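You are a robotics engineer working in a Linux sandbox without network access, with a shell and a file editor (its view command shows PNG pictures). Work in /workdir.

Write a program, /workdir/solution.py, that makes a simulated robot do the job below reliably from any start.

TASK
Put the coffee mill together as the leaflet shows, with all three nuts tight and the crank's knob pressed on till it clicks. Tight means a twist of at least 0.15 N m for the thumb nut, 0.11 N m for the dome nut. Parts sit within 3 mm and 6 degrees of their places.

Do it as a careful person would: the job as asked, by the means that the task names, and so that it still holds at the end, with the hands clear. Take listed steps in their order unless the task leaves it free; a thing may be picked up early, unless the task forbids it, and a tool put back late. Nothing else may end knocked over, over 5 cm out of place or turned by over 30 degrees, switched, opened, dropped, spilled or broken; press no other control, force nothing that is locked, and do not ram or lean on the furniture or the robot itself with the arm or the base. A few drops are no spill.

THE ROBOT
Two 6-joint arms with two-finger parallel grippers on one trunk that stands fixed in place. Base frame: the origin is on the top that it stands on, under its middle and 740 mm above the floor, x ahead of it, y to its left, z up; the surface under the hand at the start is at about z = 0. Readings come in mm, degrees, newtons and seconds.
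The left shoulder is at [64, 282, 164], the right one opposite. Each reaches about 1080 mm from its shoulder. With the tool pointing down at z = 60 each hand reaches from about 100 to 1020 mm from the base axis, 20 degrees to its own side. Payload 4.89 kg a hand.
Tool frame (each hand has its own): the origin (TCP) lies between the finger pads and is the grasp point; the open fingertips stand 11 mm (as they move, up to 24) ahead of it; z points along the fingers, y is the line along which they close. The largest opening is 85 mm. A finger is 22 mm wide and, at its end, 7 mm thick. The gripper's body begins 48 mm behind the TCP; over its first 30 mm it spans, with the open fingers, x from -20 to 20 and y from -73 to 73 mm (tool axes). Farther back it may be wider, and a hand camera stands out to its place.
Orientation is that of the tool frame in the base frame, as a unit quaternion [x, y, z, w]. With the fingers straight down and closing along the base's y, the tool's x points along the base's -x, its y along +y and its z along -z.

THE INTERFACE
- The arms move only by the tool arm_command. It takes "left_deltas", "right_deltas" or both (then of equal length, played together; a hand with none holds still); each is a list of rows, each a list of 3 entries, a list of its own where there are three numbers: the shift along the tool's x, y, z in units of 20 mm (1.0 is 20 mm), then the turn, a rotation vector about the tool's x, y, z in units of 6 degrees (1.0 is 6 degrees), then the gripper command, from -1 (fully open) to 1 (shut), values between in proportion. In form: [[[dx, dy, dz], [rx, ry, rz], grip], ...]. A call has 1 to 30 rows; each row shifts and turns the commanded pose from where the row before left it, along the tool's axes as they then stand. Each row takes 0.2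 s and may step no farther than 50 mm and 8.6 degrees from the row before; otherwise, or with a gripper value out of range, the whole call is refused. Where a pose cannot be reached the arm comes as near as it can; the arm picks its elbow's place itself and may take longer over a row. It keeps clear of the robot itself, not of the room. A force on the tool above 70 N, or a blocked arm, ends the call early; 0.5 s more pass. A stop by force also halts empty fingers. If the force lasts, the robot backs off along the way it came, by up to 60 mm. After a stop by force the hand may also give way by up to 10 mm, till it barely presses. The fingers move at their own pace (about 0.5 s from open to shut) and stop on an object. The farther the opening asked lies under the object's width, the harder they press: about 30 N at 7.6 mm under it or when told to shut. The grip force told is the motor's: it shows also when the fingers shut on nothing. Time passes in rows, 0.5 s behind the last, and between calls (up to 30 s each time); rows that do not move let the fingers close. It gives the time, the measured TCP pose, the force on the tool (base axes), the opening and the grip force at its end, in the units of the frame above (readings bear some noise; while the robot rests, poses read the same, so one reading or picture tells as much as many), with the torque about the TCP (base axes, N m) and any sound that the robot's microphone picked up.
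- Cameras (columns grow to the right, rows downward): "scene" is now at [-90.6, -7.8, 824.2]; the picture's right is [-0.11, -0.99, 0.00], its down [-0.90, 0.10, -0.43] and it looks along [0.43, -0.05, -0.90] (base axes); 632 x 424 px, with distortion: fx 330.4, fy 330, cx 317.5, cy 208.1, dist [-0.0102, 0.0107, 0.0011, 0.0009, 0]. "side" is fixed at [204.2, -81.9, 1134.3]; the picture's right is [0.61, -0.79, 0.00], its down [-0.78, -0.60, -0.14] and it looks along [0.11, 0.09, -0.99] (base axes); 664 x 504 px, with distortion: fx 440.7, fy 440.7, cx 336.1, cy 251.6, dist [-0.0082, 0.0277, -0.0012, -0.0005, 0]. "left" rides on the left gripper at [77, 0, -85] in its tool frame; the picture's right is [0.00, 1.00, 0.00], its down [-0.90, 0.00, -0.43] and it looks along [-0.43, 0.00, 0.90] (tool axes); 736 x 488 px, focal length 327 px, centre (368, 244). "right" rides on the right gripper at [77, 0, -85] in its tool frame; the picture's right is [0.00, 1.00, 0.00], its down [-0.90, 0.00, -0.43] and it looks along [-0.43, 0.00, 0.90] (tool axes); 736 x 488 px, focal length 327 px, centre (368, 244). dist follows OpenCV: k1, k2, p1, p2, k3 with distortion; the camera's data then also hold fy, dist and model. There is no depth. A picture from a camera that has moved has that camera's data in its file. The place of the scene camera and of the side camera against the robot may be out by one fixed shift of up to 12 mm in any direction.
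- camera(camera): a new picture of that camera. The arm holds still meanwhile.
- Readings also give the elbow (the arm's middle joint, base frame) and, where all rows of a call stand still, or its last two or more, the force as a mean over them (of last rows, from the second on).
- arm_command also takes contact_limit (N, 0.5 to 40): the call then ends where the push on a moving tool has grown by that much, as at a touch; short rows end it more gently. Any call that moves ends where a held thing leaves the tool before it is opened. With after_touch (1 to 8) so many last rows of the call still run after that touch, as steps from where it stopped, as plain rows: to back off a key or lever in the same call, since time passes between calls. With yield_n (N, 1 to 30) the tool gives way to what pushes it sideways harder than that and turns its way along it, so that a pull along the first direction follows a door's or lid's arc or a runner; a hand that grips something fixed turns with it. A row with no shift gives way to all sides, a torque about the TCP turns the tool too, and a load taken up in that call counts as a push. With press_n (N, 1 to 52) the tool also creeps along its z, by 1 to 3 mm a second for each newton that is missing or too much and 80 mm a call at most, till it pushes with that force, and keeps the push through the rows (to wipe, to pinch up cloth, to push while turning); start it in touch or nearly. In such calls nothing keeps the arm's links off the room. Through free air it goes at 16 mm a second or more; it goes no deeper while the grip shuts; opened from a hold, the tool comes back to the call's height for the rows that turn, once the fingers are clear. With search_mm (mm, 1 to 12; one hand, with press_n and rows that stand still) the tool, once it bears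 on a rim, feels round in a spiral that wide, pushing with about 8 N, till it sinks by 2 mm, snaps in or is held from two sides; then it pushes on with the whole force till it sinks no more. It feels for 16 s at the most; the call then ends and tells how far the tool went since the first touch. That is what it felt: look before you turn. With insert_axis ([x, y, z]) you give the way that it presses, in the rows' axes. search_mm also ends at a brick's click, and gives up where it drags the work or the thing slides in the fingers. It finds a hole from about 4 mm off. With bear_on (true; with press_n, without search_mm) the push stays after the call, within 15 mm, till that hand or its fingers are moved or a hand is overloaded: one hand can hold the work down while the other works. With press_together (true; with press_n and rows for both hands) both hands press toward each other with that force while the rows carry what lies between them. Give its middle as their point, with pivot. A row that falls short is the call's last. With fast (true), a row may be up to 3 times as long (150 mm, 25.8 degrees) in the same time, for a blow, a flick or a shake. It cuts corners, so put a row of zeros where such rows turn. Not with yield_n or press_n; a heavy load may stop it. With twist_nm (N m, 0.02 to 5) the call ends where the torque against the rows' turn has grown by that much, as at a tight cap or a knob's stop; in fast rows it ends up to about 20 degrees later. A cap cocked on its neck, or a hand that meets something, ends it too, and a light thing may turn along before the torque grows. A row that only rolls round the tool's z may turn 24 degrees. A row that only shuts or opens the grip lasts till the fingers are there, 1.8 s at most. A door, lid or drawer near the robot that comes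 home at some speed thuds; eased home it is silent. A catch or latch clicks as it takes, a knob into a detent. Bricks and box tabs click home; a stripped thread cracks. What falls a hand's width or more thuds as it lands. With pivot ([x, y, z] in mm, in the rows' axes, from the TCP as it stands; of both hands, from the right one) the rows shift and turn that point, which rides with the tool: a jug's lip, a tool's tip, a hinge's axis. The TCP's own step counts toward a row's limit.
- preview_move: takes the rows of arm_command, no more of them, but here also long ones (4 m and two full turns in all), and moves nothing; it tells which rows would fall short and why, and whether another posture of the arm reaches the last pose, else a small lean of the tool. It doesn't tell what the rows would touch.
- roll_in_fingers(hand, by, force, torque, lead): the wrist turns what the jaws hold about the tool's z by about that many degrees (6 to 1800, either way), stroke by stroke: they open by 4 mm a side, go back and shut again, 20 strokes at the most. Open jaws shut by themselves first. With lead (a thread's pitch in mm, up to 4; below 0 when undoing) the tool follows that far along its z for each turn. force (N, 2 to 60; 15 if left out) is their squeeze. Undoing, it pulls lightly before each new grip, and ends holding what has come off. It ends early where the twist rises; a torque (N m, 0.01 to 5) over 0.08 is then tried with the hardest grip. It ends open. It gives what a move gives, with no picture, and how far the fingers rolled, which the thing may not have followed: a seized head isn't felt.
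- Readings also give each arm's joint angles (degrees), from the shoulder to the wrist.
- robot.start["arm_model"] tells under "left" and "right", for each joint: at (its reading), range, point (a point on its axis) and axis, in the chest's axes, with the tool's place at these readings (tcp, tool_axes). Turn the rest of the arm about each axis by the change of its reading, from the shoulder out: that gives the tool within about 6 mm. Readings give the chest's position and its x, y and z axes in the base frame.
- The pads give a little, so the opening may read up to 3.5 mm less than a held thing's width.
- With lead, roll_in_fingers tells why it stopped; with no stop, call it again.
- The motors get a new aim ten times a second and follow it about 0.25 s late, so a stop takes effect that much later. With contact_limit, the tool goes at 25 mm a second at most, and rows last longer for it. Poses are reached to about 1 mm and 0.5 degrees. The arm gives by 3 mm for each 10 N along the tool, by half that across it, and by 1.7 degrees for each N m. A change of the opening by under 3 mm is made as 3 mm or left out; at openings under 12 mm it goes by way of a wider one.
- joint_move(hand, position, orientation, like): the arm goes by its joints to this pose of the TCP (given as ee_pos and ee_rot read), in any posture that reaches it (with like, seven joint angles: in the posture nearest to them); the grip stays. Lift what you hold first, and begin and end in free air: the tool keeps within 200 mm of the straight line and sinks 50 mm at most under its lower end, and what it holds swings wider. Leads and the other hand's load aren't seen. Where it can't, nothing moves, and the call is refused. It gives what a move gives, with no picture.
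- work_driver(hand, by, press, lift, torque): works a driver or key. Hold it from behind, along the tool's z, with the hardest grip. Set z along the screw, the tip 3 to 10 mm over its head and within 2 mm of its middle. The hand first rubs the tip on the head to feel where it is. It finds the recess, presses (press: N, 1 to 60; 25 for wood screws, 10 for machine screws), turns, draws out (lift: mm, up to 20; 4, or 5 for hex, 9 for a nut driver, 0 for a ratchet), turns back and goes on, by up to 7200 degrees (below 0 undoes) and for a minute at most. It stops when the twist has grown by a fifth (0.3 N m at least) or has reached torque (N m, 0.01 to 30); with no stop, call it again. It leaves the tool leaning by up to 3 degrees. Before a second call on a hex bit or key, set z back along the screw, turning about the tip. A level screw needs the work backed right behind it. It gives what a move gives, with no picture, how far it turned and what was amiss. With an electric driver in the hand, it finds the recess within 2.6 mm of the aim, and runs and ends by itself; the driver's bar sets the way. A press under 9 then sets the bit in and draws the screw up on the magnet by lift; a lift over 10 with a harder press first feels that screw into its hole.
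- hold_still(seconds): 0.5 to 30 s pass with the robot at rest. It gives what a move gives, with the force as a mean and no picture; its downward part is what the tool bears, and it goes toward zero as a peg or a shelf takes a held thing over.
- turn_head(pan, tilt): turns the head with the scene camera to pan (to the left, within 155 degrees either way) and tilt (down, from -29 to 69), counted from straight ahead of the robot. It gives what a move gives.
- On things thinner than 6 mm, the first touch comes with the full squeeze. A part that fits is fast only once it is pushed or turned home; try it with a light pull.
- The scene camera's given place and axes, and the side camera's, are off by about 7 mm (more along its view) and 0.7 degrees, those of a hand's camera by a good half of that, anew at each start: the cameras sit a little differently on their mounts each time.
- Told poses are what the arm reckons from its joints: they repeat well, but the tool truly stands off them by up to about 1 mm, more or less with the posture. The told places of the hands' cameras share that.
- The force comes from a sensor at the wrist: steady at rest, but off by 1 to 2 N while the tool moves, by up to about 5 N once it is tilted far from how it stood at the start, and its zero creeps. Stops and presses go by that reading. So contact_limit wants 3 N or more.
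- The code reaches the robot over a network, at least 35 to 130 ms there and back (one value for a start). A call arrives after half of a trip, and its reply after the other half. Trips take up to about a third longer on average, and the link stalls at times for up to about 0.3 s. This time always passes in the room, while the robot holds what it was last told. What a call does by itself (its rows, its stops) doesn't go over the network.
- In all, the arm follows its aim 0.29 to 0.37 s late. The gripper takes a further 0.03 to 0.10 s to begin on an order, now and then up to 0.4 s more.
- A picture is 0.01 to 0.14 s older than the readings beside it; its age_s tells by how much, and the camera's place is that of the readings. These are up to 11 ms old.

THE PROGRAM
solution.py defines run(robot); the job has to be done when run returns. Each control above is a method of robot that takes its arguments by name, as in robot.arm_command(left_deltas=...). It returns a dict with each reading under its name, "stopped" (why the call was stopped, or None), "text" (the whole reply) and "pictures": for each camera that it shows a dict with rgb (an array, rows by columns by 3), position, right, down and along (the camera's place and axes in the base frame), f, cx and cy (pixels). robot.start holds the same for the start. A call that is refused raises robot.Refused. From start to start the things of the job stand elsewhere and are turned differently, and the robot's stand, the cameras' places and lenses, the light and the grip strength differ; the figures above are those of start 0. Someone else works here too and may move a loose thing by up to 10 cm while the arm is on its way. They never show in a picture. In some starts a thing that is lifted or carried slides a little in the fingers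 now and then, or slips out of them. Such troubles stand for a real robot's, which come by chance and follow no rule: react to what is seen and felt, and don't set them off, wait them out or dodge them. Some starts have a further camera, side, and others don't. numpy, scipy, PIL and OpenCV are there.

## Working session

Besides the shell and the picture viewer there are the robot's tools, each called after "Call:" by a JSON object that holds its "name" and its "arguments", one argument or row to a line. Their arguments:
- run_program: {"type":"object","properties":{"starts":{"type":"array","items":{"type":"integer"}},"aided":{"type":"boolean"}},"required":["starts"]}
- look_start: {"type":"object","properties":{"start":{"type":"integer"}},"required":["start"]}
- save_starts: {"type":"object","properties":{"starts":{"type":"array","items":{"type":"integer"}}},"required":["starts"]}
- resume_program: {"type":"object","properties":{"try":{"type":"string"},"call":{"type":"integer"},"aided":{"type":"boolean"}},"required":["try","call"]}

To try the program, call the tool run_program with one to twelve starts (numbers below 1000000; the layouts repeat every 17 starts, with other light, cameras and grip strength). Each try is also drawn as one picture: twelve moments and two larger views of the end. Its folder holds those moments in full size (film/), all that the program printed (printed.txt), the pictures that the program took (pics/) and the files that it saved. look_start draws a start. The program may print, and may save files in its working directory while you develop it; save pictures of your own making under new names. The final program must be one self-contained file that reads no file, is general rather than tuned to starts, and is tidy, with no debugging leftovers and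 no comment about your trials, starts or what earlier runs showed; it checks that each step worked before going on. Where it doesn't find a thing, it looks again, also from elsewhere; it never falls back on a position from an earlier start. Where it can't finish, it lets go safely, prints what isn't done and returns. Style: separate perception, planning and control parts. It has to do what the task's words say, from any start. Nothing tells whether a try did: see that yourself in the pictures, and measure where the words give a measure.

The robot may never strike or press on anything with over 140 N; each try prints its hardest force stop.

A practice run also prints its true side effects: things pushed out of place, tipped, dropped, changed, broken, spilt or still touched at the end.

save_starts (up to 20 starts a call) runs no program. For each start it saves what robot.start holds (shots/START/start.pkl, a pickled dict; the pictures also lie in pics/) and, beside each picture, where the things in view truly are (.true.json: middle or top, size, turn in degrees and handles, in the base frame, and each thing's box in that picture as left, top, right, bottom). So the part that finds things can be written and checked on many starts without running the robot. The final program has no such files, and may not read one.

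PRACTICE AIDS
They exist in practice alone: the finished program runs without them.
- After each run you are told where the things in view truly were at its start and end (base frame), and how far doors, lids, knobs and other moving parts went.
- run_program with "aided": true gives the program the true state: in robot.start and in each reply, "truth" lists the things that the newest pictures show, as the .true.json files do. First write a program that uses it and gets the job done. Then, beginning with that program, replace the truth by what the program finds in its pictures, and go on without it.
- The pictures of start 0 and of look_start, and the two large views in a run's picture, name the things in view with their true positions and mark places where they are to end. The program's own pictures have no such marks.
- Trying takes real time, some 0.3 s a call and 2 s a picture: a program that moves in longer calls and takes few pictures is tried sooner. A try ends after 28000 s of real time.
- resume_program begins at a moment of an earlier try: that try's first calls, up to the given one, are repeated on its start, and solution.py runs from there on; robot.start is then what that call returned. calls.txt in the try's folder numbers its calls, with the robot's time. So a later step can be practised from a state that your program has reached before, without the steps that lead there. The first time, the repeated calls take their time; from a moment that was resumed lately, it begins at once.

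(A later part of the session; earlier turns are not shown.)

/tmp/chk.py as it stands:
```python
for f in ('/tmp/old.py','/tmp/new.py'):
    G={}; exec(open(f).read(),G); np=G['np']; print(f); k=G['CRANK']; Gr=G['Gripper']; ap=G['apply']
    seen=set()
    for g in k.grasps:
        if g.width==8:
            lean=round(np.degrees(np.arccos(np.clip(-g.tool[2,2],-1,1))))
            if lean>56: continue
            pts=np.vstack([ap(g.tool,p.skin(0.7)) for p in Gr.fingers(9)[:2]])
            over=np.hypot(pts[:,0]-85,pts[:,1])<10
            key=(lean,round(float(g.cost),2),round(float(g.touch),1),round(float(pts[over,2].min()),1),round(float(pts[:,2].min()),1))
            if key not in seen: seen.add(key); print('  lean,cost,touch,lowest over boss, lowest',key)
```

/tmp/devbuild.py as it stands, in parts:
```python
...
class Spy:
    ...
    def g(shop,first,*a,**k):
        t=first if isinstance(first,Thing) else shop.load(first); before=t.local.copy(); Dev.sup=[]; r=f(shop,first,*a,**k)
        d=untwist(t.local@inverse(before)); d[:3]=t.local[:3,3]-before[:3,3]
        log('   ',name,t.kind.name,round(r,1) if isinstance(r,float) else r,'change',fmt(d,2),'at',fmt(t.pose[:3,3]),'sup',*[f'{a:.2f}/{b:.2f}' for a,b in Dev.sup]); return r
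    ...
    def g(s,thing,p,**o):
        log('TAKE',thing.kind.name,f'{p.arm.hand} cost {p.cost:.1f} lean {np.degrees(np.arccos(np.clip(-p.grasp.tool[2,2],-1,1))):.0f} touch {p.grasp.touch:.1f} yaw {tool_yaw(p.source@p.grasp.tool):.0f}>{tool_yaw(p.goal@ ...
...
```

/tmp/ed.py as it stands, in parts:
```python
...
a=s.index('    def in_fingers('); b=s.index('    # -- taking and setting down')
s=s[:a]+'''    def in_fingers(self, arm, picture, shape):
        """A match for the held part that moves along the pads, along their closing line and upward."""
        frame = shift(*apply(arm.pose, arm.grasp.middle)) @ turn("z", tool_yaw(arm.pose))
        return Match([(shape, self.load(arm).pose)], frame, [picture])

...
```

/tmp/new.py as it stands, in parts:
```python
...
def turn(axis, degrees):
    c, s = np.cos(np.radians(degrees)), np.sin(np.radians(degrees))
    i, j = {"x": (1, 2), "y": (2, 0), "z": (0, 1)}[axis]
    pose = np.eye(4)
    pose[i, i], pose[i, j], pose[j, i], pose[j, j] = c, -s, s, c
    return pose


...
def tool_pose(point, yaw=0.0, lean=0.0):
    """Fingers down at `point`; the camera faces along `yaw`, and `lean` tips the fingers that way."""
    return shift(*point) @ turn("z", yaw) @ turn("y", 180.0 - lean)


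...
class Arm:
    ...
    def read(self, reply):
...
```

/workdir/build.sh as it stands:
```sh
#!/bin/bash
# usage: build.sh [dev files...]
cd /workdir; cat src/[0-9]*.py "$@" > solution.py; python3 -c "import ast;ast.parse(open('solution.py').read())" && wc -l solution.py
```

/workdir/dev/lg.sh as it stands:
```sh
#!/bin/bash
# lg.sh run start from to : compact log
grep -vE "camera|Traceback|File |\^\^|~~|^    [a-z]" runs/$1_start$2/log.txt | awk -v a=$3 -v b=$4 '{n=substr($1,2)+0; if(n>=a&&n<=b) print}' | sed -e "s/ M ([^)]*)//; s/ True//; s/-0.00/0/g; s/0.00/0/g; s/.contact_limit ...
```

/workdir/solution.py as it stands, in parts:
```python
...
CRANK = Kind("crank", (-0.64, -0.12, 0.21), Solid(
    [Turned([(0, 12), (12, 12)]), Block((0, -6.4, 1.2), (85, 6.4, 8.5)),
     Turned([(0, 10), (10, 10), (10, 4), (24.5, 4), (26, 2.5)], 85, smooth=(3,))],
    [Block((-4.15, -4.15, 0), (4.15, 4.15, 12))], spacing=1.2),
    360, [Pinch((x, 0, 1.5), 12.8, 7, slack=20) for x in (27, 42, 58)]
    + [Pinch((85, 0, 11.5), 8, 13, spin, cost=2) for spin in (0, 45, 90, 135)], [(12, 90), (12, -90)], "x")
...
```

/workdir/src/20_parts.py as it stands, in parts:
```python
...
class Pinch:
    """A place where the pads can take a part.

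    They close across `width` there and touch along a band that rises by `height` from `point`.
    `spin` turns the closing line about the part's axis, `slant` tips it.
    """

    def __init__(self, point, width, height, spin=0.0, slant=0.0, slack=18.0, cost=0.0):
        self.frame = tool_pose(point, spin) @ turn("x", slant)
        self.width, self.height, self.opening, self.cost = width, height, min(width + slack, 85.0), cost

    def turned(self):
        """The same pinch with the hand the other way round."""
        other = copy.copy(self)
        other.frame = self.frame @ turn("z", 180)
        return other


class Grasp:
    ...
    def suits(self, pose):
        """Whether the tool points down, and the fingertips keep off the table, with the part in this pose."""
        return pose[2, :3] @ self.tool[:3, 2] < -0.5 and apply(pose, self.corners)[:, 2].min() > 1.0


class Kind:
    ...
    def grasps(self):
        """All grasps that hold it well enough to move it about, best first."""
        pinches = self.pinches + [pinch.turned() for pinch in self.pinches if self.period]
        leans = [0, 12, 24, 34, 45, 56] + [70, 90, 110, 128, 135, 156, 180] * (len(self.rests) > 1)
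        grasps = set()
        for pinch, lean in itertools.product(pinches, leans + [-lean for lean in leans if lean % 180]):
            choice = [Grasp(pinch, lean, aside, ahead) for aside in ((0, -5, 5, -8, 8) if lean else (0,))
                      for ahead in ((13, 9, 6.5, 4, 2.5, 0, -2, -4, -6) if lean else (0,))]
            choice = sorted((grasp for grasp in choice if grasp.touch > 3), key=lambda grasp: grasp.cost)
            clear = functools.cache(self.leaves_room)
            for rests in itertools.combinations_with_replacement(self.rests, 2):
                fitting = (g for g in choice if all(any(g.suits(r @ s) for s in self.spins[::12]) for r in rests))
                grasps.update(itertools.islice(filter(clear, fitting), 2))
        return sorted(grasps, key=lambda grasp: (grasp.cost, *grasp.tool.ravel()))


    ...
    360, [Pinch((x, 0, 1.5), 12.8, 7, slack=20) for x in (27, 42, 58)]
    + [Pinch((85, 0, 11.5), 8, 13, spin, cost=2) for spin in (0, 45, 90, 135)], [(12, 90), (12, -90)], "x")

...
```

```bash
cd /workdir && pkill -f dev/audit.py; cp src_030/20_parts.py src/20_parts.py && python3 - <<'EOF'
p='src/20_parts.py'
s=open(p).read()
def rep(old,new):
    global s
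    assert s.count(old)==1,old
    s=s.replace(old,new)
rep('''    `spin` turns the closing line about the part's axis, `slant` tips it.
    """

    def __init__(self, point, width, height, spin=0.0, slant=0.0, slack=18.0, cost=0.0):
        self.frame = tool_pose(point, spin) @ turn("x", slant)
''','''    `spin` turns the closing line about the part's axis, `slant` tips it.  Under the height `floor` the part is wider.
    """

    def __init__(self, point, width, height, spin=0.0, slant=0.0, slack=18.0, cost=0.0, floor=-np.inf):
        self.frame, self.floor = tool_pose(point, spin) @ turn("x", slant), floor
''')
rep('''            choice = sorted((grasp for grasp in choice if grasp.touch > 3), key=lambda grasp: grasp.cost)
''','''            choice = sorted((grasp for grasp in choice if grasp.touch > 3 and grasp.corners[:, 2].min() > pinch.floor),
                            key=lambda grasp: grasp.cost)
''')
rep('''8, 13, spin, cost=2) for spin in (0, 45, 90, 135)], [(12, 90), (12, -90)], "x")''','''8, 13, spin, cost=2, floor=10.5) for spin in (0, 45, 90, 135)],
    [(12, 90), (12, -90)], "x")''')
open(p,'w').write(s)
EOF
cat src/[0-9]*.py > /tmp/new.py; python3 /tmp/chk.py | sed -n '/new.py/,$p'; cat > /tmp/chk2.py <<'EOF'
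import itertools
for f in ('/tmp/old.py','/tmp/new.py'):
    G={}; exec(open(f).read(),G); np=G['np']; print(f)
    for k in (G['CRANK'],):
        row=[]
        for i,j in itertools.combinations_with_replacement(range(len(k.rests)),2):
            gs=[g for g in k.grasps if all(any(g.suits(k.rests[r]@s) for s in k.spins[::12]) for r in (i,j))]
            row.append(f"{i}{j}:{len(gs)}/{min([g.cost for g in gs],default=0):.1f}")
        print('  ',k.name,' '.join(row))
EOF
python3 /tmp/chk2.py
```

```text
/tmp/new.py
  lean,cost,touch,lowest over boss, lowest (0, 2.61, 13.0, 11.5, 11.5)
  lean,cost,touch,lowest over boss, lowest (12, 3.18, 10.8, 11.7, 11.2)
  lean,cost,touch,lowest over boss, lowest (12, 3.4, 8.7, 13.7, 13.1)
  lean,cost,touch,lowest over boss, lowest (24, 3.8, 8.7, 12.1, 10.7)
  lean,cost,touch,lowest over boss, lowest (24, 3.83, 10.8, 10.9, 10.9)
  lean,cost,touch,lowest over boss, lowest (34, 4.34, 10.4, 11.5, 11.5)
  lean,cost,touch,lowest over boss, lowest (34, 4.43, 8.2, 11.5, 11.5)
  lean,cost,touch,lowest over boss, lowest (45, 4.74, 10.0, 10.8, 10.8)
  lean,cost,touch,lowest over boss, lowest (34, 4.92, 5.6, 13.1, 13.1)
  lean,cost,touch,lowest over boss, lowest (45, 5.06, 7.4, 12.2, 12.2)
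  lean,cost,touch,lowest over boss, lowest (45, 5.54, 4.8, 11.5, 11.5)
  lean,cost,touch,lowest over boss, lowest (56, 5.66, 6.1, 11.2, 11.2)
/tmp/old.py
   crank 00:230/1.1 01:20/3.9 02:24/3.9 11:54/3.9 12:0/0.0 22:54/3.9
/tmp/new.py
   crank 00:214/1.1 01:12/4.9 02:16/4.7 11:24/4.9 12:0/0.0 22:24/4.7
```

```bash
cd /workdir && cat src/[0-9]*.py dev/hooks.py dev/exp7.py > /tmp/devbuild.py && (P=0 python3 dev/audit.py only 13 0 1 2 3 4 5 6 7 > /tmp/a0.txt 2>&1 &) ; (P=0 python3 dev/audit.py only 8 9 10 11 12 14 15 16 > /tmp/a1.txt 2>&1 &) ; grep -l "TAKE crank.*touch 1[03]" runs/02[5-9]*/log.txt runs/030*/log.txt; sleep 560; cat /tmp/a0.txt /tmp/a1.txt
```

```text
runs/026_start68/log.txt
runs/026_start71/log.txt
runs/027_start77/log.txt
runs/027_start79/log.txt
runs/027_start81/log.txt
runs/027_start85/log.txt
runs/027_start86/log.txt
runs/030_start200/log.txt
runs/030_start204/log.txt
13 13 ok retries 0 91 {'wrist': 30, 'upper': 115, 'hand-housing': 40, 'load-own': 76, 'load-other': 118, 'load-mast': 89}
0 0 ok retries 0 78 {'wrist': 16, 'upper': 45, 'hand-housing': 40, 'load-own': 43, 'load-other': 70, 'load-mast': 44}
1 1 ok retries 0 77 {'wrist': 31, 'upper': 140, 'hand-housing': 62, 'load-own': 102, 'load-other': 83, 'load-mast': 53}
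2 2 ok retries 0 77 {'wrist': 35, 'upper': 143, 'hand-housing': 70, 'load-own': 82, 'load-other': 113, 'load-mast': 71}
3 3 ok retries 0 82 {'wrist': 56, 'upper': 174, 'hand-housing': 46, 'load-own': 87, 'load-other': 107, 'load-mast': 6}
4 4 ok retries 0 90 {'wrist': 29, 'upper': 15, 'hand-housing': 55, 'load-own': 89, 'load-other': 75, 'load-mast': 106}
8 8 ok retries 0 108 {'wrist': 23, 'upper': 103, 'hand-housing': 45, 'load-own': 44, 'load-other': 84, 'load-mast': 74}
9 9 ok retries 0 74 {'wrist': 20, 'upper': 169, 'hand-housing': 40, 'load-own': 71, 'load-other': 117, 'load-mast': 109}
10 10 ok retries 0 79 {'wrist': 75, 'upper': 71, 'hand-housing': 70, 'load-own': 68, 'load-other': 64, 'load-mast': 26}
11 11 ok retries 0 96 {'wrist': 50, 'upper': 178, 'hand-housing': 41, 'load-own': 94, 'load-other': 69, 'load-mast': 51}
12 12 ok retries 0 83 {'wrist': 22, 'upper': 176, 'hand-housing': 62, 'load-own': 133, 'load-other': 80, 'load-mast': 104}
14 14 ok retries 0 82 {'wrist': 35, 'upper': 135, 'hand-housing': 42, 'load-own': 104, 'load-other': 71, 'load-mast': 30}
```

```bash
cd /workdir && sleep 240; cat /tmp/a0.txt /tmp/a1.txt | tail -n +7 | grep -E "^(5|6|7|15|16) "; for i in $(seq 0 16); do echo "$i: $(grep -h 'TAKE crank' /tmp/mc/$i/log.txt | cut -d' ' -f5-11 | tr '\n' '|')"; done; grep -h "TAKE crank.*touch 1[03]" runs/02[5-9]*/log.txt runs/030*/log.txt | cut -c1-140
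```

```text
5 5 ok retries 0 78 {'wrist': 28, 'upper': 113, 'hand-housing': 55, 'load-own': 70, 'load-other': 140, 'load-mast': 88}
6 6 ok retries 0 82 {'wrist': 30, 'upper': 120, 'hand-housing': 40, 'load-own': 76, 'load-other': 144, 'load-mast': 55}
7 7 ok retries 0 100 {'wrist': 12, 'upper': 82, 'hand-housing': 44, 'load-own': 49, 'load-other': 119, 'load-mast': 17}
15 15 ok retries 0 92 {'wrist': 16, 'upper': 92, 'hand-housing': 55, 'load-own': 62, 'load-other': 83, 'load-mast': 18}
16 16 ok retries 0 69 {'wrist': 39, 'upper': 161, 'hand-housing': 48, 'load-own': 34, 'load-other': 79, 'load-mast': 68}
0: right cost 5.1 lean 0 touch 13.0|right cost 1.9 lean 0 touch 7.0|
1: left cost 5.2 lean 12 touch 4.9|left cost 1.4 lean 0 touch 7.0|
2: right cost 1.6 lean 0 touch 7.0|
3: left cost 7.2 lean 34 touch 10.4|left cost 1.9 lean 0 touch 7.0|
4: right cost 2.0 lean 0 touch 7.0|
5: left cost 1.9 lean 0 touch 7.0|
6: left cost 1.5 lean 0 touch 7.0|
7: left cost 5.2 lean 12 touch 4.9|left cost 1.4 lean 0 touch 7.0|
8: left cost 6.0 lean 12 touch 4.9|left cost 2.2 lean 0 touch 7.0|
9: left cost 5.5 lean 12 touch 10.8|left cost 2.3 lean 0 touch 7.0|
10: left cost 5.9 lean 34 touch 4.7|left cost 1.5 lean 0 touch 7.0|
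11: left cost 6.5 lean 34 touch 4.7|left cost 1.7 lean 0 touch 7.0|
12: right cost 5.0 lean 0 touch 7.0|
13: left cost 7.3 lean 45 touch 10.0|left cost 1.9 lean 0 touch 7.0|
14: right cost 1.9 lean 0 touch 7.0|
15: left cost 6.4 lean 34 touch 4.7|left cost 1.7 lean 0 touch 7.0|
16: left cost 1.6 lean 0 touch 7.0|
[257 703s] TAKE crank right cost 5.0 lean 0 touch 13.0 yaw 177>-150 from (129 -41 -0) to (350 166 0) cpu 133
[228 599s] TAKE crank left cost 6.8 lean 56 touch 10.8 yaw -7>30 from (209 247 -1) to (364 220 0) cpu 139
[235 601s] TAKE crank left cost 5.0 lean 0 touch 13.0 yaw -108>-105 from (466 -36 -0) to (400 66 0) cpu 121
[226 668s] TAKE crank left cost 6.3 lean 24 touch 13.0 yaw 95>75 from (136 266 -0) to (339 195 0) cpu 121
[238 632s] TAKE crank left cost 7.1 lean 45 touch 13.0 yaw -69>-135 from (142 236 -0) to (330 85 0) cpu 122
[265 695s] TAKE crank right cost 5.3 lean 0 touch 13.0 yaw 177>-150 from (128 -42 0) to (350 166 0) cpu 135
[220 597s] TAKE crank right cost 5.9 lean 24 touch 13.0 yaw 128>120 from (100 212 -1) to (310 234 0) cpu 111
[228 626s] TAKE crank left cost 7.0 lean 45 touch 13.0 yaw -69>15 from (143 234 -0) to (350 184 0) cpu 145
[254 696s] TAKE crank left cost 7.0 lean 34 touch 10.4 yaw -117>-0 from (143 228 -0) to (330 190 0) cpu 167
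[257 723s] TAKE crank right cost 5.0 lean 0 touch 13.0 yaw 177>-150 from (129 -39 -0) to (350 166 0) cpu 146
```

```bash
cd /workdir && ./build.sh dev/hooks.py dev/exp7.py
```

```text
2659 solution.py
```

Call:
{"name": "run_program", "arguments": {
  "starts": [217,207,213,222,211,219]
}}

```text
start 217: the program ran to its end; ended at 1086 s after 421 calls; force stops 0; side effects: none; picture: runs/031_start217/film.png
truly, at the start (base frame, mm): coffee mill case middle [264.0, -35.0, 74.0], turned 92.0 degrees; grounds drawer middle [334.0, 109.0, 23.0], turned -93.0 degrees; burr shaft middle [135.0, -109.0, 58.0], turned -37.0 degrees; ring burr middle [465.0, -393.0, 10.0], turned -6.0 degrees; copper hopper middle [443.0, -103.0, 20.0], turned -87.0 degrees; mill bridge middle [395.0, 289.0, 5.0], turned 165.0 degrees; nylon bush middle [154.0, 172.0, 5.0], turned 18.0 degrees; setting wheel middle [326.0, -241.0, 4.0], turned -92.0 degrees; mill crank middle [106.0, 252.0, 13.0], turned 156.0 degrees; thumb nut middle [371.0, 204.0, 7.0], turned 45.0 degrees; thumb nut middle [413.0, 1.0, 7.0], turned -5.0 degrees; dome nut middle [394.0, -291.0, 10.0], turned 159.0 degrees; crank knob middle [337.0, -175.0, 15.0], turned 0.0 degrees; mill leaflet middle [614.0, 26.0, 133.0], turned -89.0 degrees
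truly, at the end (base frame, mm): coffee mill case middle [300.0, -42.0, 74.0], turned 161.0 degrees; grounds drawer middle [306.0, -23.0, 37.0], turned 162.0 degrees; burr shaft middle [300.0, -42.0, 120.0], turned -25.0 degrees; ring burr middle [300.0, -42.0, 90.0], turned 19.0 degrees; copper hopper middle [300.0, -41.0, 107.0], turned -89.0 degrees; mill bridge middle [300.0, -41.0, 134.0], turned 161.0 degrees; nylon bush middle [300.0, -42.0, 143.0], turned -25.0 degrees; setting wheel middle [300.0, -42.0, 152.0], turned -100.0 degrees; mill crank middle [286.0, -81.0, 171.0], turned -109.0 degrees; thumb nut middle [248.0, -25.0, 146.0], turned -145.0 degrees; thumb nut middle [352.0, -60.0, 146.0], turned -168.0 degrees; dome nut middle [300.0, -42.0, 180.0], turned 116.0 degrees; crank knob middle [272.0, -122.0, 189.0], turned 80.0 degrees; spacer sleeve middle [445.0, 485.0, 22.0], turned 90.0 degrees; espresso coffee pod middle [345.0, 433.0, 22.0], turned -64.0 degrees; espresso coffee pod middle [345.0, 515.0, 22.0], turned -81.0 degrees
Trying again: the ring burr slipped out of the fingers.
Trying again: the thumb nut has slid in the fingers.
The coffee mill is put together.
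t 1085.9 calls 421 cpu 207

start 207: the program ran to its end; ended at 1037 s after 399 calls; force stops 0; side effects: none; picture: runs/031_start207/film.png
truly, at the start (base frame, mm): coffee mill case middle [346.0, 45.0, 74.0], turned -99.0 degrees; grounds drawer middle [192.0, 4.0, 23.0], turned 178.0 degrees; burr shaft middle [87.0, -37.0, 58.0], turned -69.0 degrees; ring burr middle [418.0, 175.0, 10.0], turned -77.0 degrees; copper hopper middle [435.0, -94.0, 20.0], turned -91.0 degrees; mill bridge middle [426.0, 444.0, 5.0], turned 3.0 degrees; nylon bush middle [202.0, 153.0, 5.0], turned -90.0 degrees; setting wheel middle [335.0, -199.0, 4.0], turned 146.0 degrees; mill crank middle [168.0, 252.0, 13.0], turned 173.0 degrees; thumb nut middle [377.0, 382.0, 7.0], turned 9.0 degrees; thumb nut middle [300.0, 209.0, 7.0], turned 30.0 degrees; dome nut middle [457.0, -181.0, 10.0], turned -179.0 degrees; crank knob middle [186.0, -221.0, 15.0], turned 17.0 degrees; spacer sleeve middle [445.0, 585.0, 22.0], turned 90.0 degrees; espresso coffee pod middle [345.0, 533.0, 22.0], turned -64.0 degrees; espresso coffee pod middle [345.0, 615.0, 22.0], turned -81.0 degrees
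truly, at the end (base frame, mm): coffee mill case middle [347.0, 45.0, 74.0], turned -94.0 degrees; grounds drawer middle [327.0, 47.0, 37.0], turned -94.0 degrees; burr shaft middle [346.0, 45.0, 121.0], turned 169.0 degrees; ring burr middle [347.0, 46.0, 90.0], turned -96.0 degrees; copper hopper middle [347.0, 46.0, 107.0], turned -75.0 degrees; mill bridge middle [346.0, 45.0, 135.0], turned -94.0 degrees; nylon bush middle [346.0, 45.0, 143.0], turned -106.0 degrees; setting wheel middle [346.0, 45.0, 152.0], turned 136.0 degrees; mill crank middle [388.0, 42.0, 171.0], turned -4.0 degrees; thumb nut middle [343.0, -10.0, 146.0], turned 128.0 degrees; thumb nut middle [351.0, 100.0, 146.0], turned -103.0 degrees; dome nut middle [347.0, 45.0, 180.0], turned -74.0 degrees; crank knob middle [432.0, 39.0, 189.0], turned -76.0 degrees; tap leaflet middle [434.0, -670.0, 133.0], turned -90.0 degrees; espresso coffee pod middle [345.0, 533.0, 22.0], turned -64.0 degrees; spacer sleeve middle [445.0, 585.0, 22.0], turned 90.0 degrees
Trying again: the crank slipped out of the fingers.
Trying again: the knob slipped out of the fingers.
The coffee mill is put together.
t 1036.6 calls 399 cpu 212

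start 213: the program ran to its end; ended at 1051 s after 410 calls; force stops 0; side effects: none; picture: runs/031_start213/film.png
truly, at the start (base frame, mm): coffee mill case middle [326.0, -39.0, 74.0], turned 90.0 degrees; grounds drawer middle [322.0, 106.0, 23.0], turned -85.0 degrees; burr shaft middle [205.0, 22.0, 58.0], turned 46.0 degrees; ring burr middle [288.0, -221.0, 10.0], turned 172.0 degrees; copper hopper middle [415.0, -206.0, 20.0], turned 145.0 degrees; mill bridge middle [498.0, 339.0, 5.0], turned -4.0 degrees; nylon bush middle [188.0, 108.0, 5.0], turned 59.0 degrees; setting wheel middle [185.0, -327.0, 4.0], turned -143.0 degrees; mill crank middle [448.0, 1.0, 13.0], turned 117.0 degrees; thumb nut middle [400.0, 269.0, 7.0], turned -143.0 degrees; thumb nut middle [390.0, 207.0, 7.0], turned -119.0 degrees; dome nut middle [145.0, -258.0, 10.0], turned -165.0 degrees; crank knob middle [383.0, -412.0, 15.0], turned -89.0 degrees; mill leaflet middle [611.0, 2.0, 133.0], turned -93.0 degrees
truly, at the end (base frame, mm): coffee mill case middle [340.0, -60.0, 74.0], turned 176.0 degrees; grounds drawer middle [341.0, -41.0, 37.0], turned 176.0 degrees; burr shaft middle [340.0, -60.0, 121.0], turned -11.0 degrees; ring burr middle [340.0, -60.0, 90.0], turned 167.0 degrees; copper hopper middle [340.0, -61.0, 107.0], turned 155.0 degrees; mill bridge middle [340.0, -60.0, 134.0], turned -4.0 degrees; nylon bush middle [340.0, -60.0, 143.0], turned 6.0 degrees; setting wheel middle [340.0, -60.0, 152.0], turned 134.0 degrees; mill crank middle [337.0, -102.0, 171.0], turned -94.0 degrees; thumb nut middle [285.0, -56.0, 146.0], turned 9.0 degrees; thumb nut middle [395.0, -64.0, 146.0], turned 24.0 degrees; dome nut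 middle [340.0, -61.0, 180.0], turned 23.0 degrees; crank knob middle [334.0, -145.0, 189.0], turned -65.0 degrees; spacer sleeve middle [445.0, 485.0, 22.0], turned 90.0 degrees; espresso coffee pod middle [345.0, 433.0, 22.0], turned -64.0 degrees; espresso coffee pod middle [345.0, 515.0, 22.0], turned -81.0 degrees
Trying again: the burr shaft slipped out of the fingers.
Trying again: the dome nut is no longer in its place.
The coffee mill is put together.
t 1050.7 calls 410 cpu 200

start 222: the program ran to its end; ended at 1052 s after 364 calls; force stops 0; side effects: none; picture: runs/031_start222/film.png
truly, at the start (base frame, mm): coffee mill case middle [333.0, -72.0, 74.0], turned -97.0 degrees; grounds drawer middle [374.0, 89.0, 23.0], turned 87.0 degrees; burr shaft middle [329.0, -273.0, 58.0], turned 61.0 degrees; ring burr middle [150.0, 50.0, 10.0], turned 44.0 degrees; copper hopper middle [524.0, -351.0, 20.0], turned -133.0 degrees; mill bridge middle [252.0, 116.0, 5.0], turned -85.0 degrees; nylon bush middle [451.0, -13.0, 5.0], turned 54.0 degrees; setting wheel middle [208.0, -305.0, 4.0], turned -131.0 degrees; mill crank middle [125.0, 178.0, 13.0], turned -52.0 degrees; thumb nut middle [439.0, 193.0, 7.0], turned 86.0 degrees; thumb nut middle [304.0, 254.0, 7.0], turned -147.0 degrees; dome nut middle [219.0, -198.0, 10.0], turned -88.0 degrees; crank knob middle [322.0, -354.0, 15.0], turned -60.0 degrees; mill leaflet middle [623.0, -27.0, 133.0], turned -88.0 degrees; espresso coffee pod middle [345.0, 433.0, 22.0], turned -64.0 degrees
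truly, at the end (base frame, mm): coffee mill case middle [336.0, -73.0, 74.0], turned -97.0 degrees; grounds drawer middle [317.0, -70.0, 37.0], turned -97.0 degrees; burr shaft middle [336.0, -73.0, 121.0], turned -13.0 degrees; ring burr middle [336.0, -73.0, 90.0], turned 52.0 degrees; copper hopper middle [336.0, -72.0, 107.0], turned -64.0 degrees; mill bridge middle [335.0, -73.0, 134.0], turned -97.0 degrees; nylon bush middle [336.0, -73.0, 143.0], turned 31.0 degrees; setting wheel middle [336.0, -73.0, 152.0], turned -138.0 degrees; mill crank middle [377.0, -77.0, 171.0], turned -6.0 degrees; thumb nut middle [343.0, -18.0, 146.0], turned 172.0 degrees; thumb nut middle [330.0, -127.0, 146.0], turned -142.0 degrees; dome nut middle [336.0, -73.0, 180.0], turned -76.0 degrees; crank knob middle [421.0, -82.0, 189.0], turned -105.0 degrees; spacer sleeve middle [445.0, 485.0, 22.0], turned 90.0 degrees; espresso coffee pod middle [345.0, 433.0, 22.0], turned -64.0 degrees; espresso coffee pod middle [345.0, 515.0, 22.0], turned -81.0 degrees
The coffee mill is put together.
t 1052.0 calls 364 cpu 184

start 211: the program ran to its end; ended at 1115 s after 415 calls; force stops 0; side effects: none; picture: runs/031_start211/film.png
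truly, at the start (base frame, mm): coffee mill case middle [259.0, -37.0, 74.0], turned -81.0 degrees; grounds drawer middle [461.0, 381.0, 23.0], turned 65.0 degrees; burr shaft middle [194.0, -274.0, 10.0], turned 94.0 degrees; ring burr middle [119.0, -32.0, 10.0], turned -25.0 degrees; copper hopper middle [219.0, 137.0, 20.0], turned -171.0 degrees; mill bridge middle [422.0, 197.0, 5.0], turned -95.0 degrees; nylon bush middle [305.0, 95.0, 5.0], turned 106.0 degrees; setting wheel middle [268.0, -306.0, 4.0], turned -108.0 degrees; mill crank middle [229.0, 286.0, 13.0], turned 120.0 degrees; thumb nut middle [265.0, 390.0, 7.0], turned -38.0 degrees; thumb nut middle [28.0, 91.0, 7.0], turned 107.0 degrees; dome nut middle [184.0, -229.0, 10.0], turned -141.0 degrees; crank knob middle [394.0, -92.0, 15.0], turned 5.0 degrees; mill leaflet middle [562.0, 34.0, 133.0], turned -90.0 degrees; spacer sleeve middle [395.0, 535.0, 22.0], turned 90.0 degrees; espresso coffee pod middle [295.0, 483.0, 22.0], turned -64.0 degrees
truly, at the end (base frame, mm): coffee mill case middle [279.0, -15.0, 74.0], turned -2.0 degrees; grounds drawer middle [277.0, -34.0, 37.0], turned -2.0 degrees; burr shaft middle [279.0, -15.0, 121.0], turned -9.0 degrees; ring burr middle [279.0, -14.0, 90.0], turned 17.0 degrees; copper hopper middle [279.0, -14.0, 107.0], turned -118.0 degrees; mill bridge middle [279.0, -15.0, 134.0], turned -2.0 degrees; nylon bush middle [279.0, -15.0, 143.0], turned 73.0 degrees; setting wheel middle [279.0, -15.0, 152.0], turned -128.0 degrees; mill crank middle [280.0, 27.0, 171.0], turned 88.0 degrees; thumb nut middle [333.0, -17.0, 146.0], turned -8.0 degrees; thumb nut middle [224.0, -13.0, 146.0], turned -86.0 degrees; dome nut middle [279.0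, -14.0, 180.0], turned -122.0 degrees; crank knob middle [282.0, 71.0, 188.0], turned -39.0 degrees; spacer sleeve middle [395.0, 535.0, 22.0], turned 90.0 degrees; espresso coffee pod middle [295.0, 483.0, 22.0], turned -64.0 degrees; espresso coffee pod middle [295.0, 565.0, 22.0], turned -81.0 degrees
The coffee mill is put together.
t 1115.3 calls 415 cpu 208

start 219: the program ran to its end; ended at 1100 s after 413 calls; force stops 0; side effects: none; picture: runs/031_start219/film.png
truly, at the start (base frame, mm): coffee mill case middle [265.0, -157.0, 74.0], turned -94.0 degrees; grounds drawer middle [241.0, 191.0, 23.0], turned -91.0 degrees; burr shaft middle [115.0, -9.0, 58.0], turned -10.0 degrees; ring burr middle [275.0, 21.0, 10.0], turned 119.0 degrees; copper hopper middle [395.0, -310.0, 20.0], turned -165.0 degrees; mill bridge middle [374.0, 365.0, 5.0], turned 15.0 degrees; nylon bush middle [117.0, 146.0, 5.0], turned -52.0 degrees; setting wheel middle [183.0, 27.0, 4.0], turned -63.0 degrees; mill crank middle [224.0, 356.0, 13.0], turned -47.0 degrees; thumb nut middle [349.0, 92.0, 7.0], turned 28.0 degrees; thumb nut middle [398.0, 104.0, 7.0], turned -143.0 degrees; dome nut middle [64.0, -216.0, 10.0], turned 87.0 degrees; crank knob middle [233.0, -396.0, 15.0], turned -8.0 degrees; mill leaflet middle [572.0, 11.0, 133.0], turned -87.0 degrees
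truly, at the end (base frame, mm): coffee mill case middle [367.0, -76.0, 74.0], turned -74.0 degrees; grounds drawer middle [348.0, -80.0, 37.0], turned -74.0 degrees; burr shaft middle [366.0, -76.0, 121.0], turned -171.0 degrees; ring burr middle [366.0, -76.0, 90.0], turned 91.0 degrees; copper hopper middle [366.0, -75.0, 107.0], turned -108.0 degrees; mill bridge middle [366.0, -77.0, 134.0], turned -74.0 degrees; nylon bush middle [366.0, -76.0, 143.0], turned -114.0 degrees; setting wheel middle [367.0, -76.0, 152.0], turned -46.0 degrees; mill crank middle [407.0, -65.0, 171.0], turned 15.0 degrees; thumb nut middle [351.0, -23.0, 146.0], turned 144.0 degrees; thumb nut middle [382.0, -128.0, 146.0], turned -110.0 degrees; dome nut middle [367.0, -76.0, 180.0], turned -44.0 degrees; crank knob middle [449.0, -53.0, 189.0], turned 157.0 degrees; spacer sleeve middle [395.0, 535.0, 22.0], turned 90.0 degrees; tap leaflet middle [384.0, -720.0, 133.0], turned -90.0 degrees; espresso coffee pod middle [210.0, 483.0, 22.0], turned -98.0 degrees
Trying again: the bridge slipped out of the fingers.
The coffee mill is put together.
t 1100.0 calls 413 cpu 200
```

```bash
cd /workdir; grep -n leant runs/031_*/log.txt; for s in 217 207 213 222 211 219; do echo "== $s"; grep -hE "TAKE crank|gauge_carried crank|TROUBLE" runs/031_start$s/log.txt | cut -c1-150; done; n=$(grep "TROUBLE the crank" runs/031_start207/log.txt | head -1 | sed 's/^\[\([0-9]*\).*/\1/'); dev/lg.sh 031 207 $((n-10)) $((n+32)) 220
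```

```text
== 217
[92 260s] TROUBLE the ring burr slipped out of the fingers
[217 562s] TROUBLE the thumb nut has slid in the fingers
[298 768s] TAKE crank left cost 7.4 lean 45 touch 10.0 yaw -69>-15 from (142 235 -0) to (364 220 0) cpu 176
[306 789s]     gauge_carried crank 0.1 change (-0.01 -0.10 -0.02 -0.02 -0.01 0.02) at (364.5 218.6 25.3) sup 0.60/0.94 0.62/0.98 0.62/0.94
[308 792s] TAKE crank left cost 2.1 lean 0 touch 7.0 yaw -150>-157 from (364 220 0) to (299 -42 158) cpu 177
[316 807s]     gauge_carried crank 0.0 change (0.01 -0.02 0.01 0.00 -0.03 -0.01) at (300.0 -41.9 193.3) sup 0.77/0.90 0.77/0.90 0.77/0.90
[318 809s]     gauge_carried crank 0.1 change (-0.02 -0.01 0.02 0.00 -0.01 -0.02) at (298.8 -41.8 183.0) sup 0.77/0.90 0.77/0.90 0.77/0.90
== 207
[210 577s] TAKE crank left cost 6.9 lean 34 touch 10.4 yaw -52>-105 from (209 249 -1) to (350 191 0) cpu 141
[218 598s]     gauge_carried crank 0.1 change (-0.04 0.05 -0.02 0.01 -0.01 -0.02) at (349.4 191.5 25.3) sup 0.61/0.90 0.66/0.90 0.68/1.00
[220 601s] TAKE crank left cost 1.6 lean 0 touch 7.0 yaw -60>-106 from (350 191 0) to (347 46 157) cpu 143
[227 612s] TROUBLE the crank slipped out of the fingers
[245 657s] TAKE crank left cost 1.5 lean 0 touch 7.0 yaw -73>-106 from (348 170 -0) to (347 46 157) cpu 162
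[253 673s]     gauge_carried crank 0.1 change (-0.01 0.05 0.04 -0.00 0.02 0.01) at (346.9 46.2 192.9) sup 0.74/0.96 0.74/0.96 0.74/0.96
[255 674s]     gauge_carried crank 0.1 change (-0.01 -0.02 0.02 -0.00 -0.01 0.02) at (346.8 46.1 182.4) sup 0.75/0.96 0.76/0.96 0.76/0.96
[331 888s] TROUBLE the knob slipped out of the fingers
== 213
[81 237s] TROUBLE the burr shaft slipped out of the fingers
[269 690s] TAKE crank left cost 5.5 lean 0 touch 13.0 yaw -108>-135 from (467 -36 0) to (355 85 0) cpu 161
[277 714s]     gauge_carried crank 0.0 change (-0.02 -0.00 0.01 -0.00 -0.00 0.03) at (355.5 85.1 24.9) sup 0.78/1.00 0.78/0.98 0.78/1.00
[279 718s] TAKE crank left cost 2.5 lean 0 touch 7.0 yaw -90>109 from (355 85 0) to (341 -61 158) cpu 163
[288 735s]     gauge_carried crank 0.1 change (-0.01 0.02 -0.02 -0.00 0.00 0.07) at (341.7 -58.7 195.4) sup 0.81/0.94 0.81/0.94 0.81/0.94
[290 736s]     gauge_carried crank 0.1 change (-0.01 0.03 0.00 0.00 -0.00 -0.01) at (339.4 -59.0 182.4) sup 0.81/0.94 0.81/0.94 0.81/0.94
[312 784s] TROUBLE the dome nut is no longer in its place
== 222
[216 649s] TAKE crank left cost 5.8 lean 12 touch 4.9 yaw -52>60 from (99 212 -1) to (310 66 0) cpu 145
[224 680s]     gauge_carried crank 0.1 change (-0.02 0.02 0.04 -0.01 0.02 0.04) at (309.1 65.1 25.1) sup 0.71/0.91 0.71/0.91 0.71/0.91
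[226 684s] TAKE crank left cost 1.4 lean 0 touch 7.0 yaw 60>65 from (310 66 0) to (337 -73 158) cpu 146
[233 696s]     gauge_carried crank 0.0 change (0.02 -0.02 -0.00 -0.00 0.01 -0.02) at (336.4 -72.0 193.9) sup 0.83/0.95 0.83/0.95 0.83/0.95
[235 698s]     gauge_carried crank 0.1 change (0.03 0.00 -0.03 -0.00 0.02 -0.01) at (335.6 -72.2 182.8) sup 0.84/0.95 0.84/0.95 0.84/0.95
== 211
[263 727s] TAKE crank left cost 5.7 lean 12 touch 4.9 yaw 121>30 from (250 252 -1) to (296 130 0) cpu 170
[271 749s]     gauge_carried crank 0.1 change (0.02 0.02 0.05 0.01 0.01 0.05) at (294.8 131.3 24.8) sup 0.70/0.96 0.70/0.96 0.70/0.96
[273 752s] TAKE crank left cost 1.6 lean 0 touch 7.0 yaw 30>-83 from (296 130 0) to (278 -14 158) cpu 171
[280 765s]     gauge_carried crank 0.1 change (0.01 -0.09 0.01 0.00 0.01 -0.11) at (277.8 -13.4 193.5) sup 0.75/0.91 0.75/0.91 0.75/0.91
[282 767s]     gauge_carried crank 0.1 change (0.02 -0.01 -0.02 0.00 0.02 -0.01) at (279.1 -13.6 183.6) sup 0.74/0.91 0.73/0.91 0.74/0.91
[285 787s]     gauge_carried crank 0.2 change (-0.05 -0.05 0.03 0.00 0.10 -0.07) at (278.2 -13.3 158.2) sup 0.73/0.91 0.73/0.91 0.73/0.91
== 219
[131 354s] TROUBLE the bridge slipped out of the fingers
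[257 709s] TAKE crank left cost 6.5 lean 24 touch 4.7 yaw 133>60 from (196 385 -1) to (350 184 0) cpu 161
[265 733s]     gauge_carried crank 0.1 change (0.03 0.08 0.03 -0.02 0.02 -0.05) at (349.1 184.2 23.7) sup 0.84/0.91 0.84/0.91 0.84/0.91
[267 737s] TAKE crank left cost 1.7 lean 0 touch 7.0 yaw 60>-44 from (350 184 0) to (364 -76 156) cpu 162
[274 751s]     gauge_carried crank 0.1 change (-0.03 -0.06 0.07 -0.00 -0.03 -0.00) at (363.5 -74.4 192.2) sup 0.85/0.94 0.85/0.94 0.85/0.94
[276 753s]     gauge_carried crank 0.2 change (-0.02 0.01 0.03 -0.00 -0.02 -0.02) at (364.3 -75.3 181.2) sup 0.85/0.94 0.85/0.94 0.85/0.94
[279 758s]     gauge_carried crank 3.4 change (0.09 0.02 -2.48 0.17 -3.38 -0.08) at (363.5 -75.8 157.5) sup 0.53/0.93 0.68/0.93 0.68/0.93
[217 598s] l 13  pos (304.1 255.2 62.8) F (-0.2 1.4 -0.8) gap 8.1
[218 598s]     gauge_carried crank 0.1 change (-0.04 0.05 -0.02 0.01 -0.01 -0.02) at (349.4 191.5 25.3) sup 0.61/0.90 0.66/0.90 0.68/1.00
[219 600s] l 7 {cl: 4.0} pos (305.0 254.7 36.8) F (1.6 0.4 0.4) gap 8.1 | ROW 7 : touch
[220 601s] l 1  pos (305.0 254.7 36.8) F (1.1 1.1 -0.6) gap 26.0
[220 601s] TAKE crank left cost 1.6 lean 0 touch 7.0 yaw -60>-106 from (350 191 0) to (347 46 157) cpu 143
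[221 602s] l 1  pos (304.8 254.5 77.0) F (0.8 1.5 -0.7) gap 26.0
[222 605s] l 11  pos (336.4 214.6 71.2) F (0.9 0.2 0.9) gap 32.9
[223 605s]     spot crank change (0.81 -0.17 -0.08 0 0 0.34) at (350.6 190.5 -0.1) sup 0.86/1.00
[224 608s] l 10 {cl: 8.0} pos (336.9 213.1 25.8) F (0.5 0.7 0.6) gap 32.9
[225 609s] l 1  pos (336.8 213.2 25.8) F (0.4 -0.2 0.4) gap 14.0
[226 609s]     gauge_gripped crank None change (-0.30 -0.07 0 0 0 -0.01) at (350.7 190.1 0.0) sup 0.80/0.76
[227 612s] l 16  pos (350.1 156.6 215.8) F (0.1 0.6 0.4) gap 0.0 | heard: thud / ROW 8 : the held thing left the tool; the commanded pose is now the measured one
[227 612s] TROUBLE the crank slipped out of the fingers
[227 612s] RECOVER
[228 616s] l 10  pos (304.4 69.9 229.6) F (0.3 1.7 -0.6) gap 84.9
[230 619s] l 9  pos (414.6 129.6 229.4) F (-0.2 1.6 0.0) gap 84.9
[232 622s] l 9  pos (304.7 189.9 229.2) F (0.6 0.8 -0.7) gap 84.9
[233 622s]     spot case change (-0.07 0.33 -0.40 0 0 0.02) at (346.9 46.3 -1.1) sup 0.70/0.97
[233 622s]     FIND crank (349 170 0) yaw 107 up 1.0 (0.70) next 0 22
[234 631s] l 10  pos (336.1 210.1 74.8) F (0.3 -1.0 0.2) gap 84.9
[236 637s] l 24  pos (336.3 210.1 74.9) F (0.7 -0.1 1.0) gap 84.9
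[238 646s] l 12  pos (346.5 46.3 249.5) F (0.3 0.2 0.3) gap 84.9
[239 646s]     spot case change (0.19 -0.24 0.12 0 0 -0.22) at (347.0 46.0 -0.9) sup 0.70/1.00
[240 649s] l 11  pos (347.1 46.1 189.9) F (0.6 0.3 0.8) gap 84.9
[242 653s] l 15  pos (346.9 46.0 189.8) F (0.0 0.0 -0.3) gap 84.9
[244 657s] l 15  pos (346.9 46.0 189.6) F (1.0 0.2 0.6) gap 84.9
[245 657s]     spot case change (-0.22 -0.13 0.25 0 0 0.15) at (346.8 45.9 -0.7) sup 0.68/1.00
[245 657s]     SQUARE -12.0
[245 657s] TAKE crank left cost 1.5 lean 0 touch 7.0 yaw -73>-106 from (348 170 -0) to (347 46 157) cpu 162
[246 662s] l 1  pos (347.3 45.8 230.1) F (0.6 0.2 -0.3) gap 84.9
[247 665s] l 12  pos (340.3 195.4 70.8) F (0.6 -0.2 0.6) gap 32.9
[248 665s]     spot crank change (0.06 -0.02 -0.08 0 0 -0.02) at (348.4 169.8 -0.5) sup 0.84/1.00
[249 668s] l 10 {cl: 8.0} pos (340.3 195.6 24.8) F (-0.1 0.3 0.9) gap 32.9
[250 669s] l 1  pos (340.2 195.6 24.8) F (-0.4 0.1 0.8) gap 14.0
[251 669s]     gauge_gripped crank None change (-0.27 -0.07 0 0 0 -0.08) at (348.4 169.6 -0.2) sup 0.81/0.76
[252 673s] l 14  pos (354.4 71.9 217.8) F (0.3 0.7 -0.6) gap 14.0
[253 673s]     gauge_carried crank 0.1 change (-0.01 0.05 0.04 0 0.02 0.01) at (346.9 46.2 192.9) sup 0.74/0.96 0.74/0.96 0.74/0.96
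[253 673s]     spot case change (-0.16 -0.30 -0.21 0 0 0.20) at (346.7 45.6 -0.9) sup 0.73/0.56
[254 674s] l 3 {cl: 4.0} pos (354.3 71.9 207.4) F (0.8 0.1 -0.5) gap 14.0
[255 674s]     gauge_carried crank 0.1 change (-0.01 -0.02 0.02 0 -0.01 0.02) at (346.8 46.1 182.4) sup 0.75/0.96 0.76/0.96 0.76/0.96
[255 674s]     spot case change (-0.07 -0.10 0.02 0 0 -0.05) at (346.6 45.5 -0.9) sup 0.72/0.59
[256 677s] l 7 {cl: 4.0} pos (354.1 71.1 182.3) F (0.3 1.3 -1.0) gap 14.0 | ROW 7 : touch
[256 677s]     STANDOFF crank -0.2
[257 678s] l 1  pos (353.9 70.9 183.4) F (0.4 0.8 0.2) gap 33.1
[258 679s] l 3  pos (353.9 71.8 242.9) F (0.8 0.7 0.0) gap 33.1
[259 679s]     spot case change (0.05 0.23 -0.05 0 0 -0.10) at (346.6 45.7 -0.9) sup 0.71/1.00
[259 679s]     LEAVE crank sup 0.73/0.98 0.73/0.98 0.73/0.98
[259 679s] CHECKPOINT crank
```

```bash
cd /workdir && ./build.sh && cp solution.py v/final_d.py && cp -r src src_032 && md5sum solution.py && awk 'length>120{print FILENAME": "FNR}' solution.py; grep -nE "open\(|pickle|truth|import (os|sys|time)|TODO|debug|start [0-9]|earlier|trial" solution.py; grep -n "print(" solution.py; grep -nE "^\s*#|  # " solution.py | grep -v "====" ; python3 -m pyflakes solution.py 2>&1 | head; python3 - <<'EOF'
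import ast,re,collections
s=open('/workdir/solution.py').read(); t=ast.parse(s)
words=collections.Counter(re.findall(r'[A-Za-z_]\w*',s))
print('defined once only:',[n.name for n in ast.walk(t) if isinstance(n,(ast.FunctionDef,ast.ClassDef)) and words[n.name]<2])
print('imports unused:',[a.asname or a.name for n in ast.walk(t) if isinstance(n,(ast.Import,ast.ImportFrom)) for a in n.names if words[(a.asname or a.name)]<2])
print('consts unused:',[x.id for n in ast.walk(t) if isinstance(n,ast.Assign) for tt in n.targets for x in ast.walk(tt) if isinstance(x,ast.Name) and words[x.id]<2])
EOF
```

```text
2544 solution.py
5bf0118def112055d2bd70c666eb7b3b  solution.py
1422:def footprint(low, high, step=10.0):
1430:    under = footprint((-66, -66), (66, 66))
1431:    lane = footprint((-56, -205), (56, -66))
1722:        arm.taken, arm.imprint = load.local, Imprint(picture, load.kind.solid, load.pose)
2495:                print(f"Trying again: {trouble}.")
2541:        print("The coffee mill is put together.")
2543:        print(f"Stopped: {trouble}. Not done: " + "; ".join(name for name, _ in steps) + ".")
29:# Geometry
351:# The mill's parts
561:# Perception
1044:# Planning
1451:# Control
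1604:    # -- moving ---------------------------------------------------------------
1662:    # -- measuring ------------------------------------------------------------
1743:    # -- taking and setting down ----------------------------------------------
1748:            self.shunned += [tool, tool]  # It is the arm that is hindered, not the hand: no use to try that again.
1812:    # -- fetching -------------------------------------------------------------
2036:    # The crank's weight tilts the shaft as far as the bridge lets it, so the bridge is drawn the other way.
2047:# In this order, the first nut's turning drags the bridge toward its bias, not away from it.
2086:    # -- case and drawer ------------------------------------------------------
2211:    # -- parts that are set on from above -------------------------------------
2338:    # -- nuts and knob --------------------------------------------------------
2468:    # -- the whole job --------------------------------------------------------
python3.13: No module named pyflakes
defined once only: []
imports unused: ['least_squares']
consts unused: ['OPEN']
```

```bash
cd /workdir && grep -n "OPEN\b" src/*.py dev/hooks.py dev/exp7.py dev/fake.py dev/monte.py | grep -v MORPH; grep -n least_squares dev/hooks.py dev/exp7.py dev/fake.py dev/monte.py; sed -i '/^from scipy.optimize import least_squares$/d' src/00_head.py && sed -i '/^    OPEN = 85.2$/d' src/15_gripper.py && ./build.sh && cp solution.py v/final_d.py && rm -rf src_032 && cp -r src src_032 && md5sum solution.py && python3 -c "
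import importlib.util as u
s=u.spec_from_file_location('s','/workdir/solution.py'); m=u.module_from_spec(s); s.loader.exec_module(m); print(m.run, len(m.CRANK.grasps))" && rm -rf __pycache__; python3 - <<'EOF'
import ast,re,collections
s=open('/workdir/solution.py').read(); t=ast.parse(s)
attrs=collections.Counter((n.attr,type(n.ctx).__name__) for n in ast.walk(t) if isinstance(n,ast.Attribute))
print('attrs stored never loaded:',[a for (a,c) in attrs if c=='Store' and (a,'Load') not in attrs])
for f in ast.walk(t):
    if isinstance(f,ast.FunctionDef):
        loads={n.id for n in ast.walk(f) if isinstance(n,ast.Name) and isinstance(n.ctx,ast.Load)}
        st={n.id for n in ast.walk(f) if isinstance(n,ast.Name) and isinstance(n.ctx,ast.Store)}|{a.arg for a in f.args.args}
        un=st-loads-{'_','self','cls'}
        if un: print(f.name,un)
EOF
```

```text
src/15_gripper.py:5:    OPEN = 85.2
2542 solution.py
224b47ee49b826972f660e5efb8c95c6  solution.py
<function run at 0x7f9c62b05d00> 234
attrs stored never loaded: []
flanks {'spacing', 'eye'}
edges {'eye'}
edges {'eye'}
```

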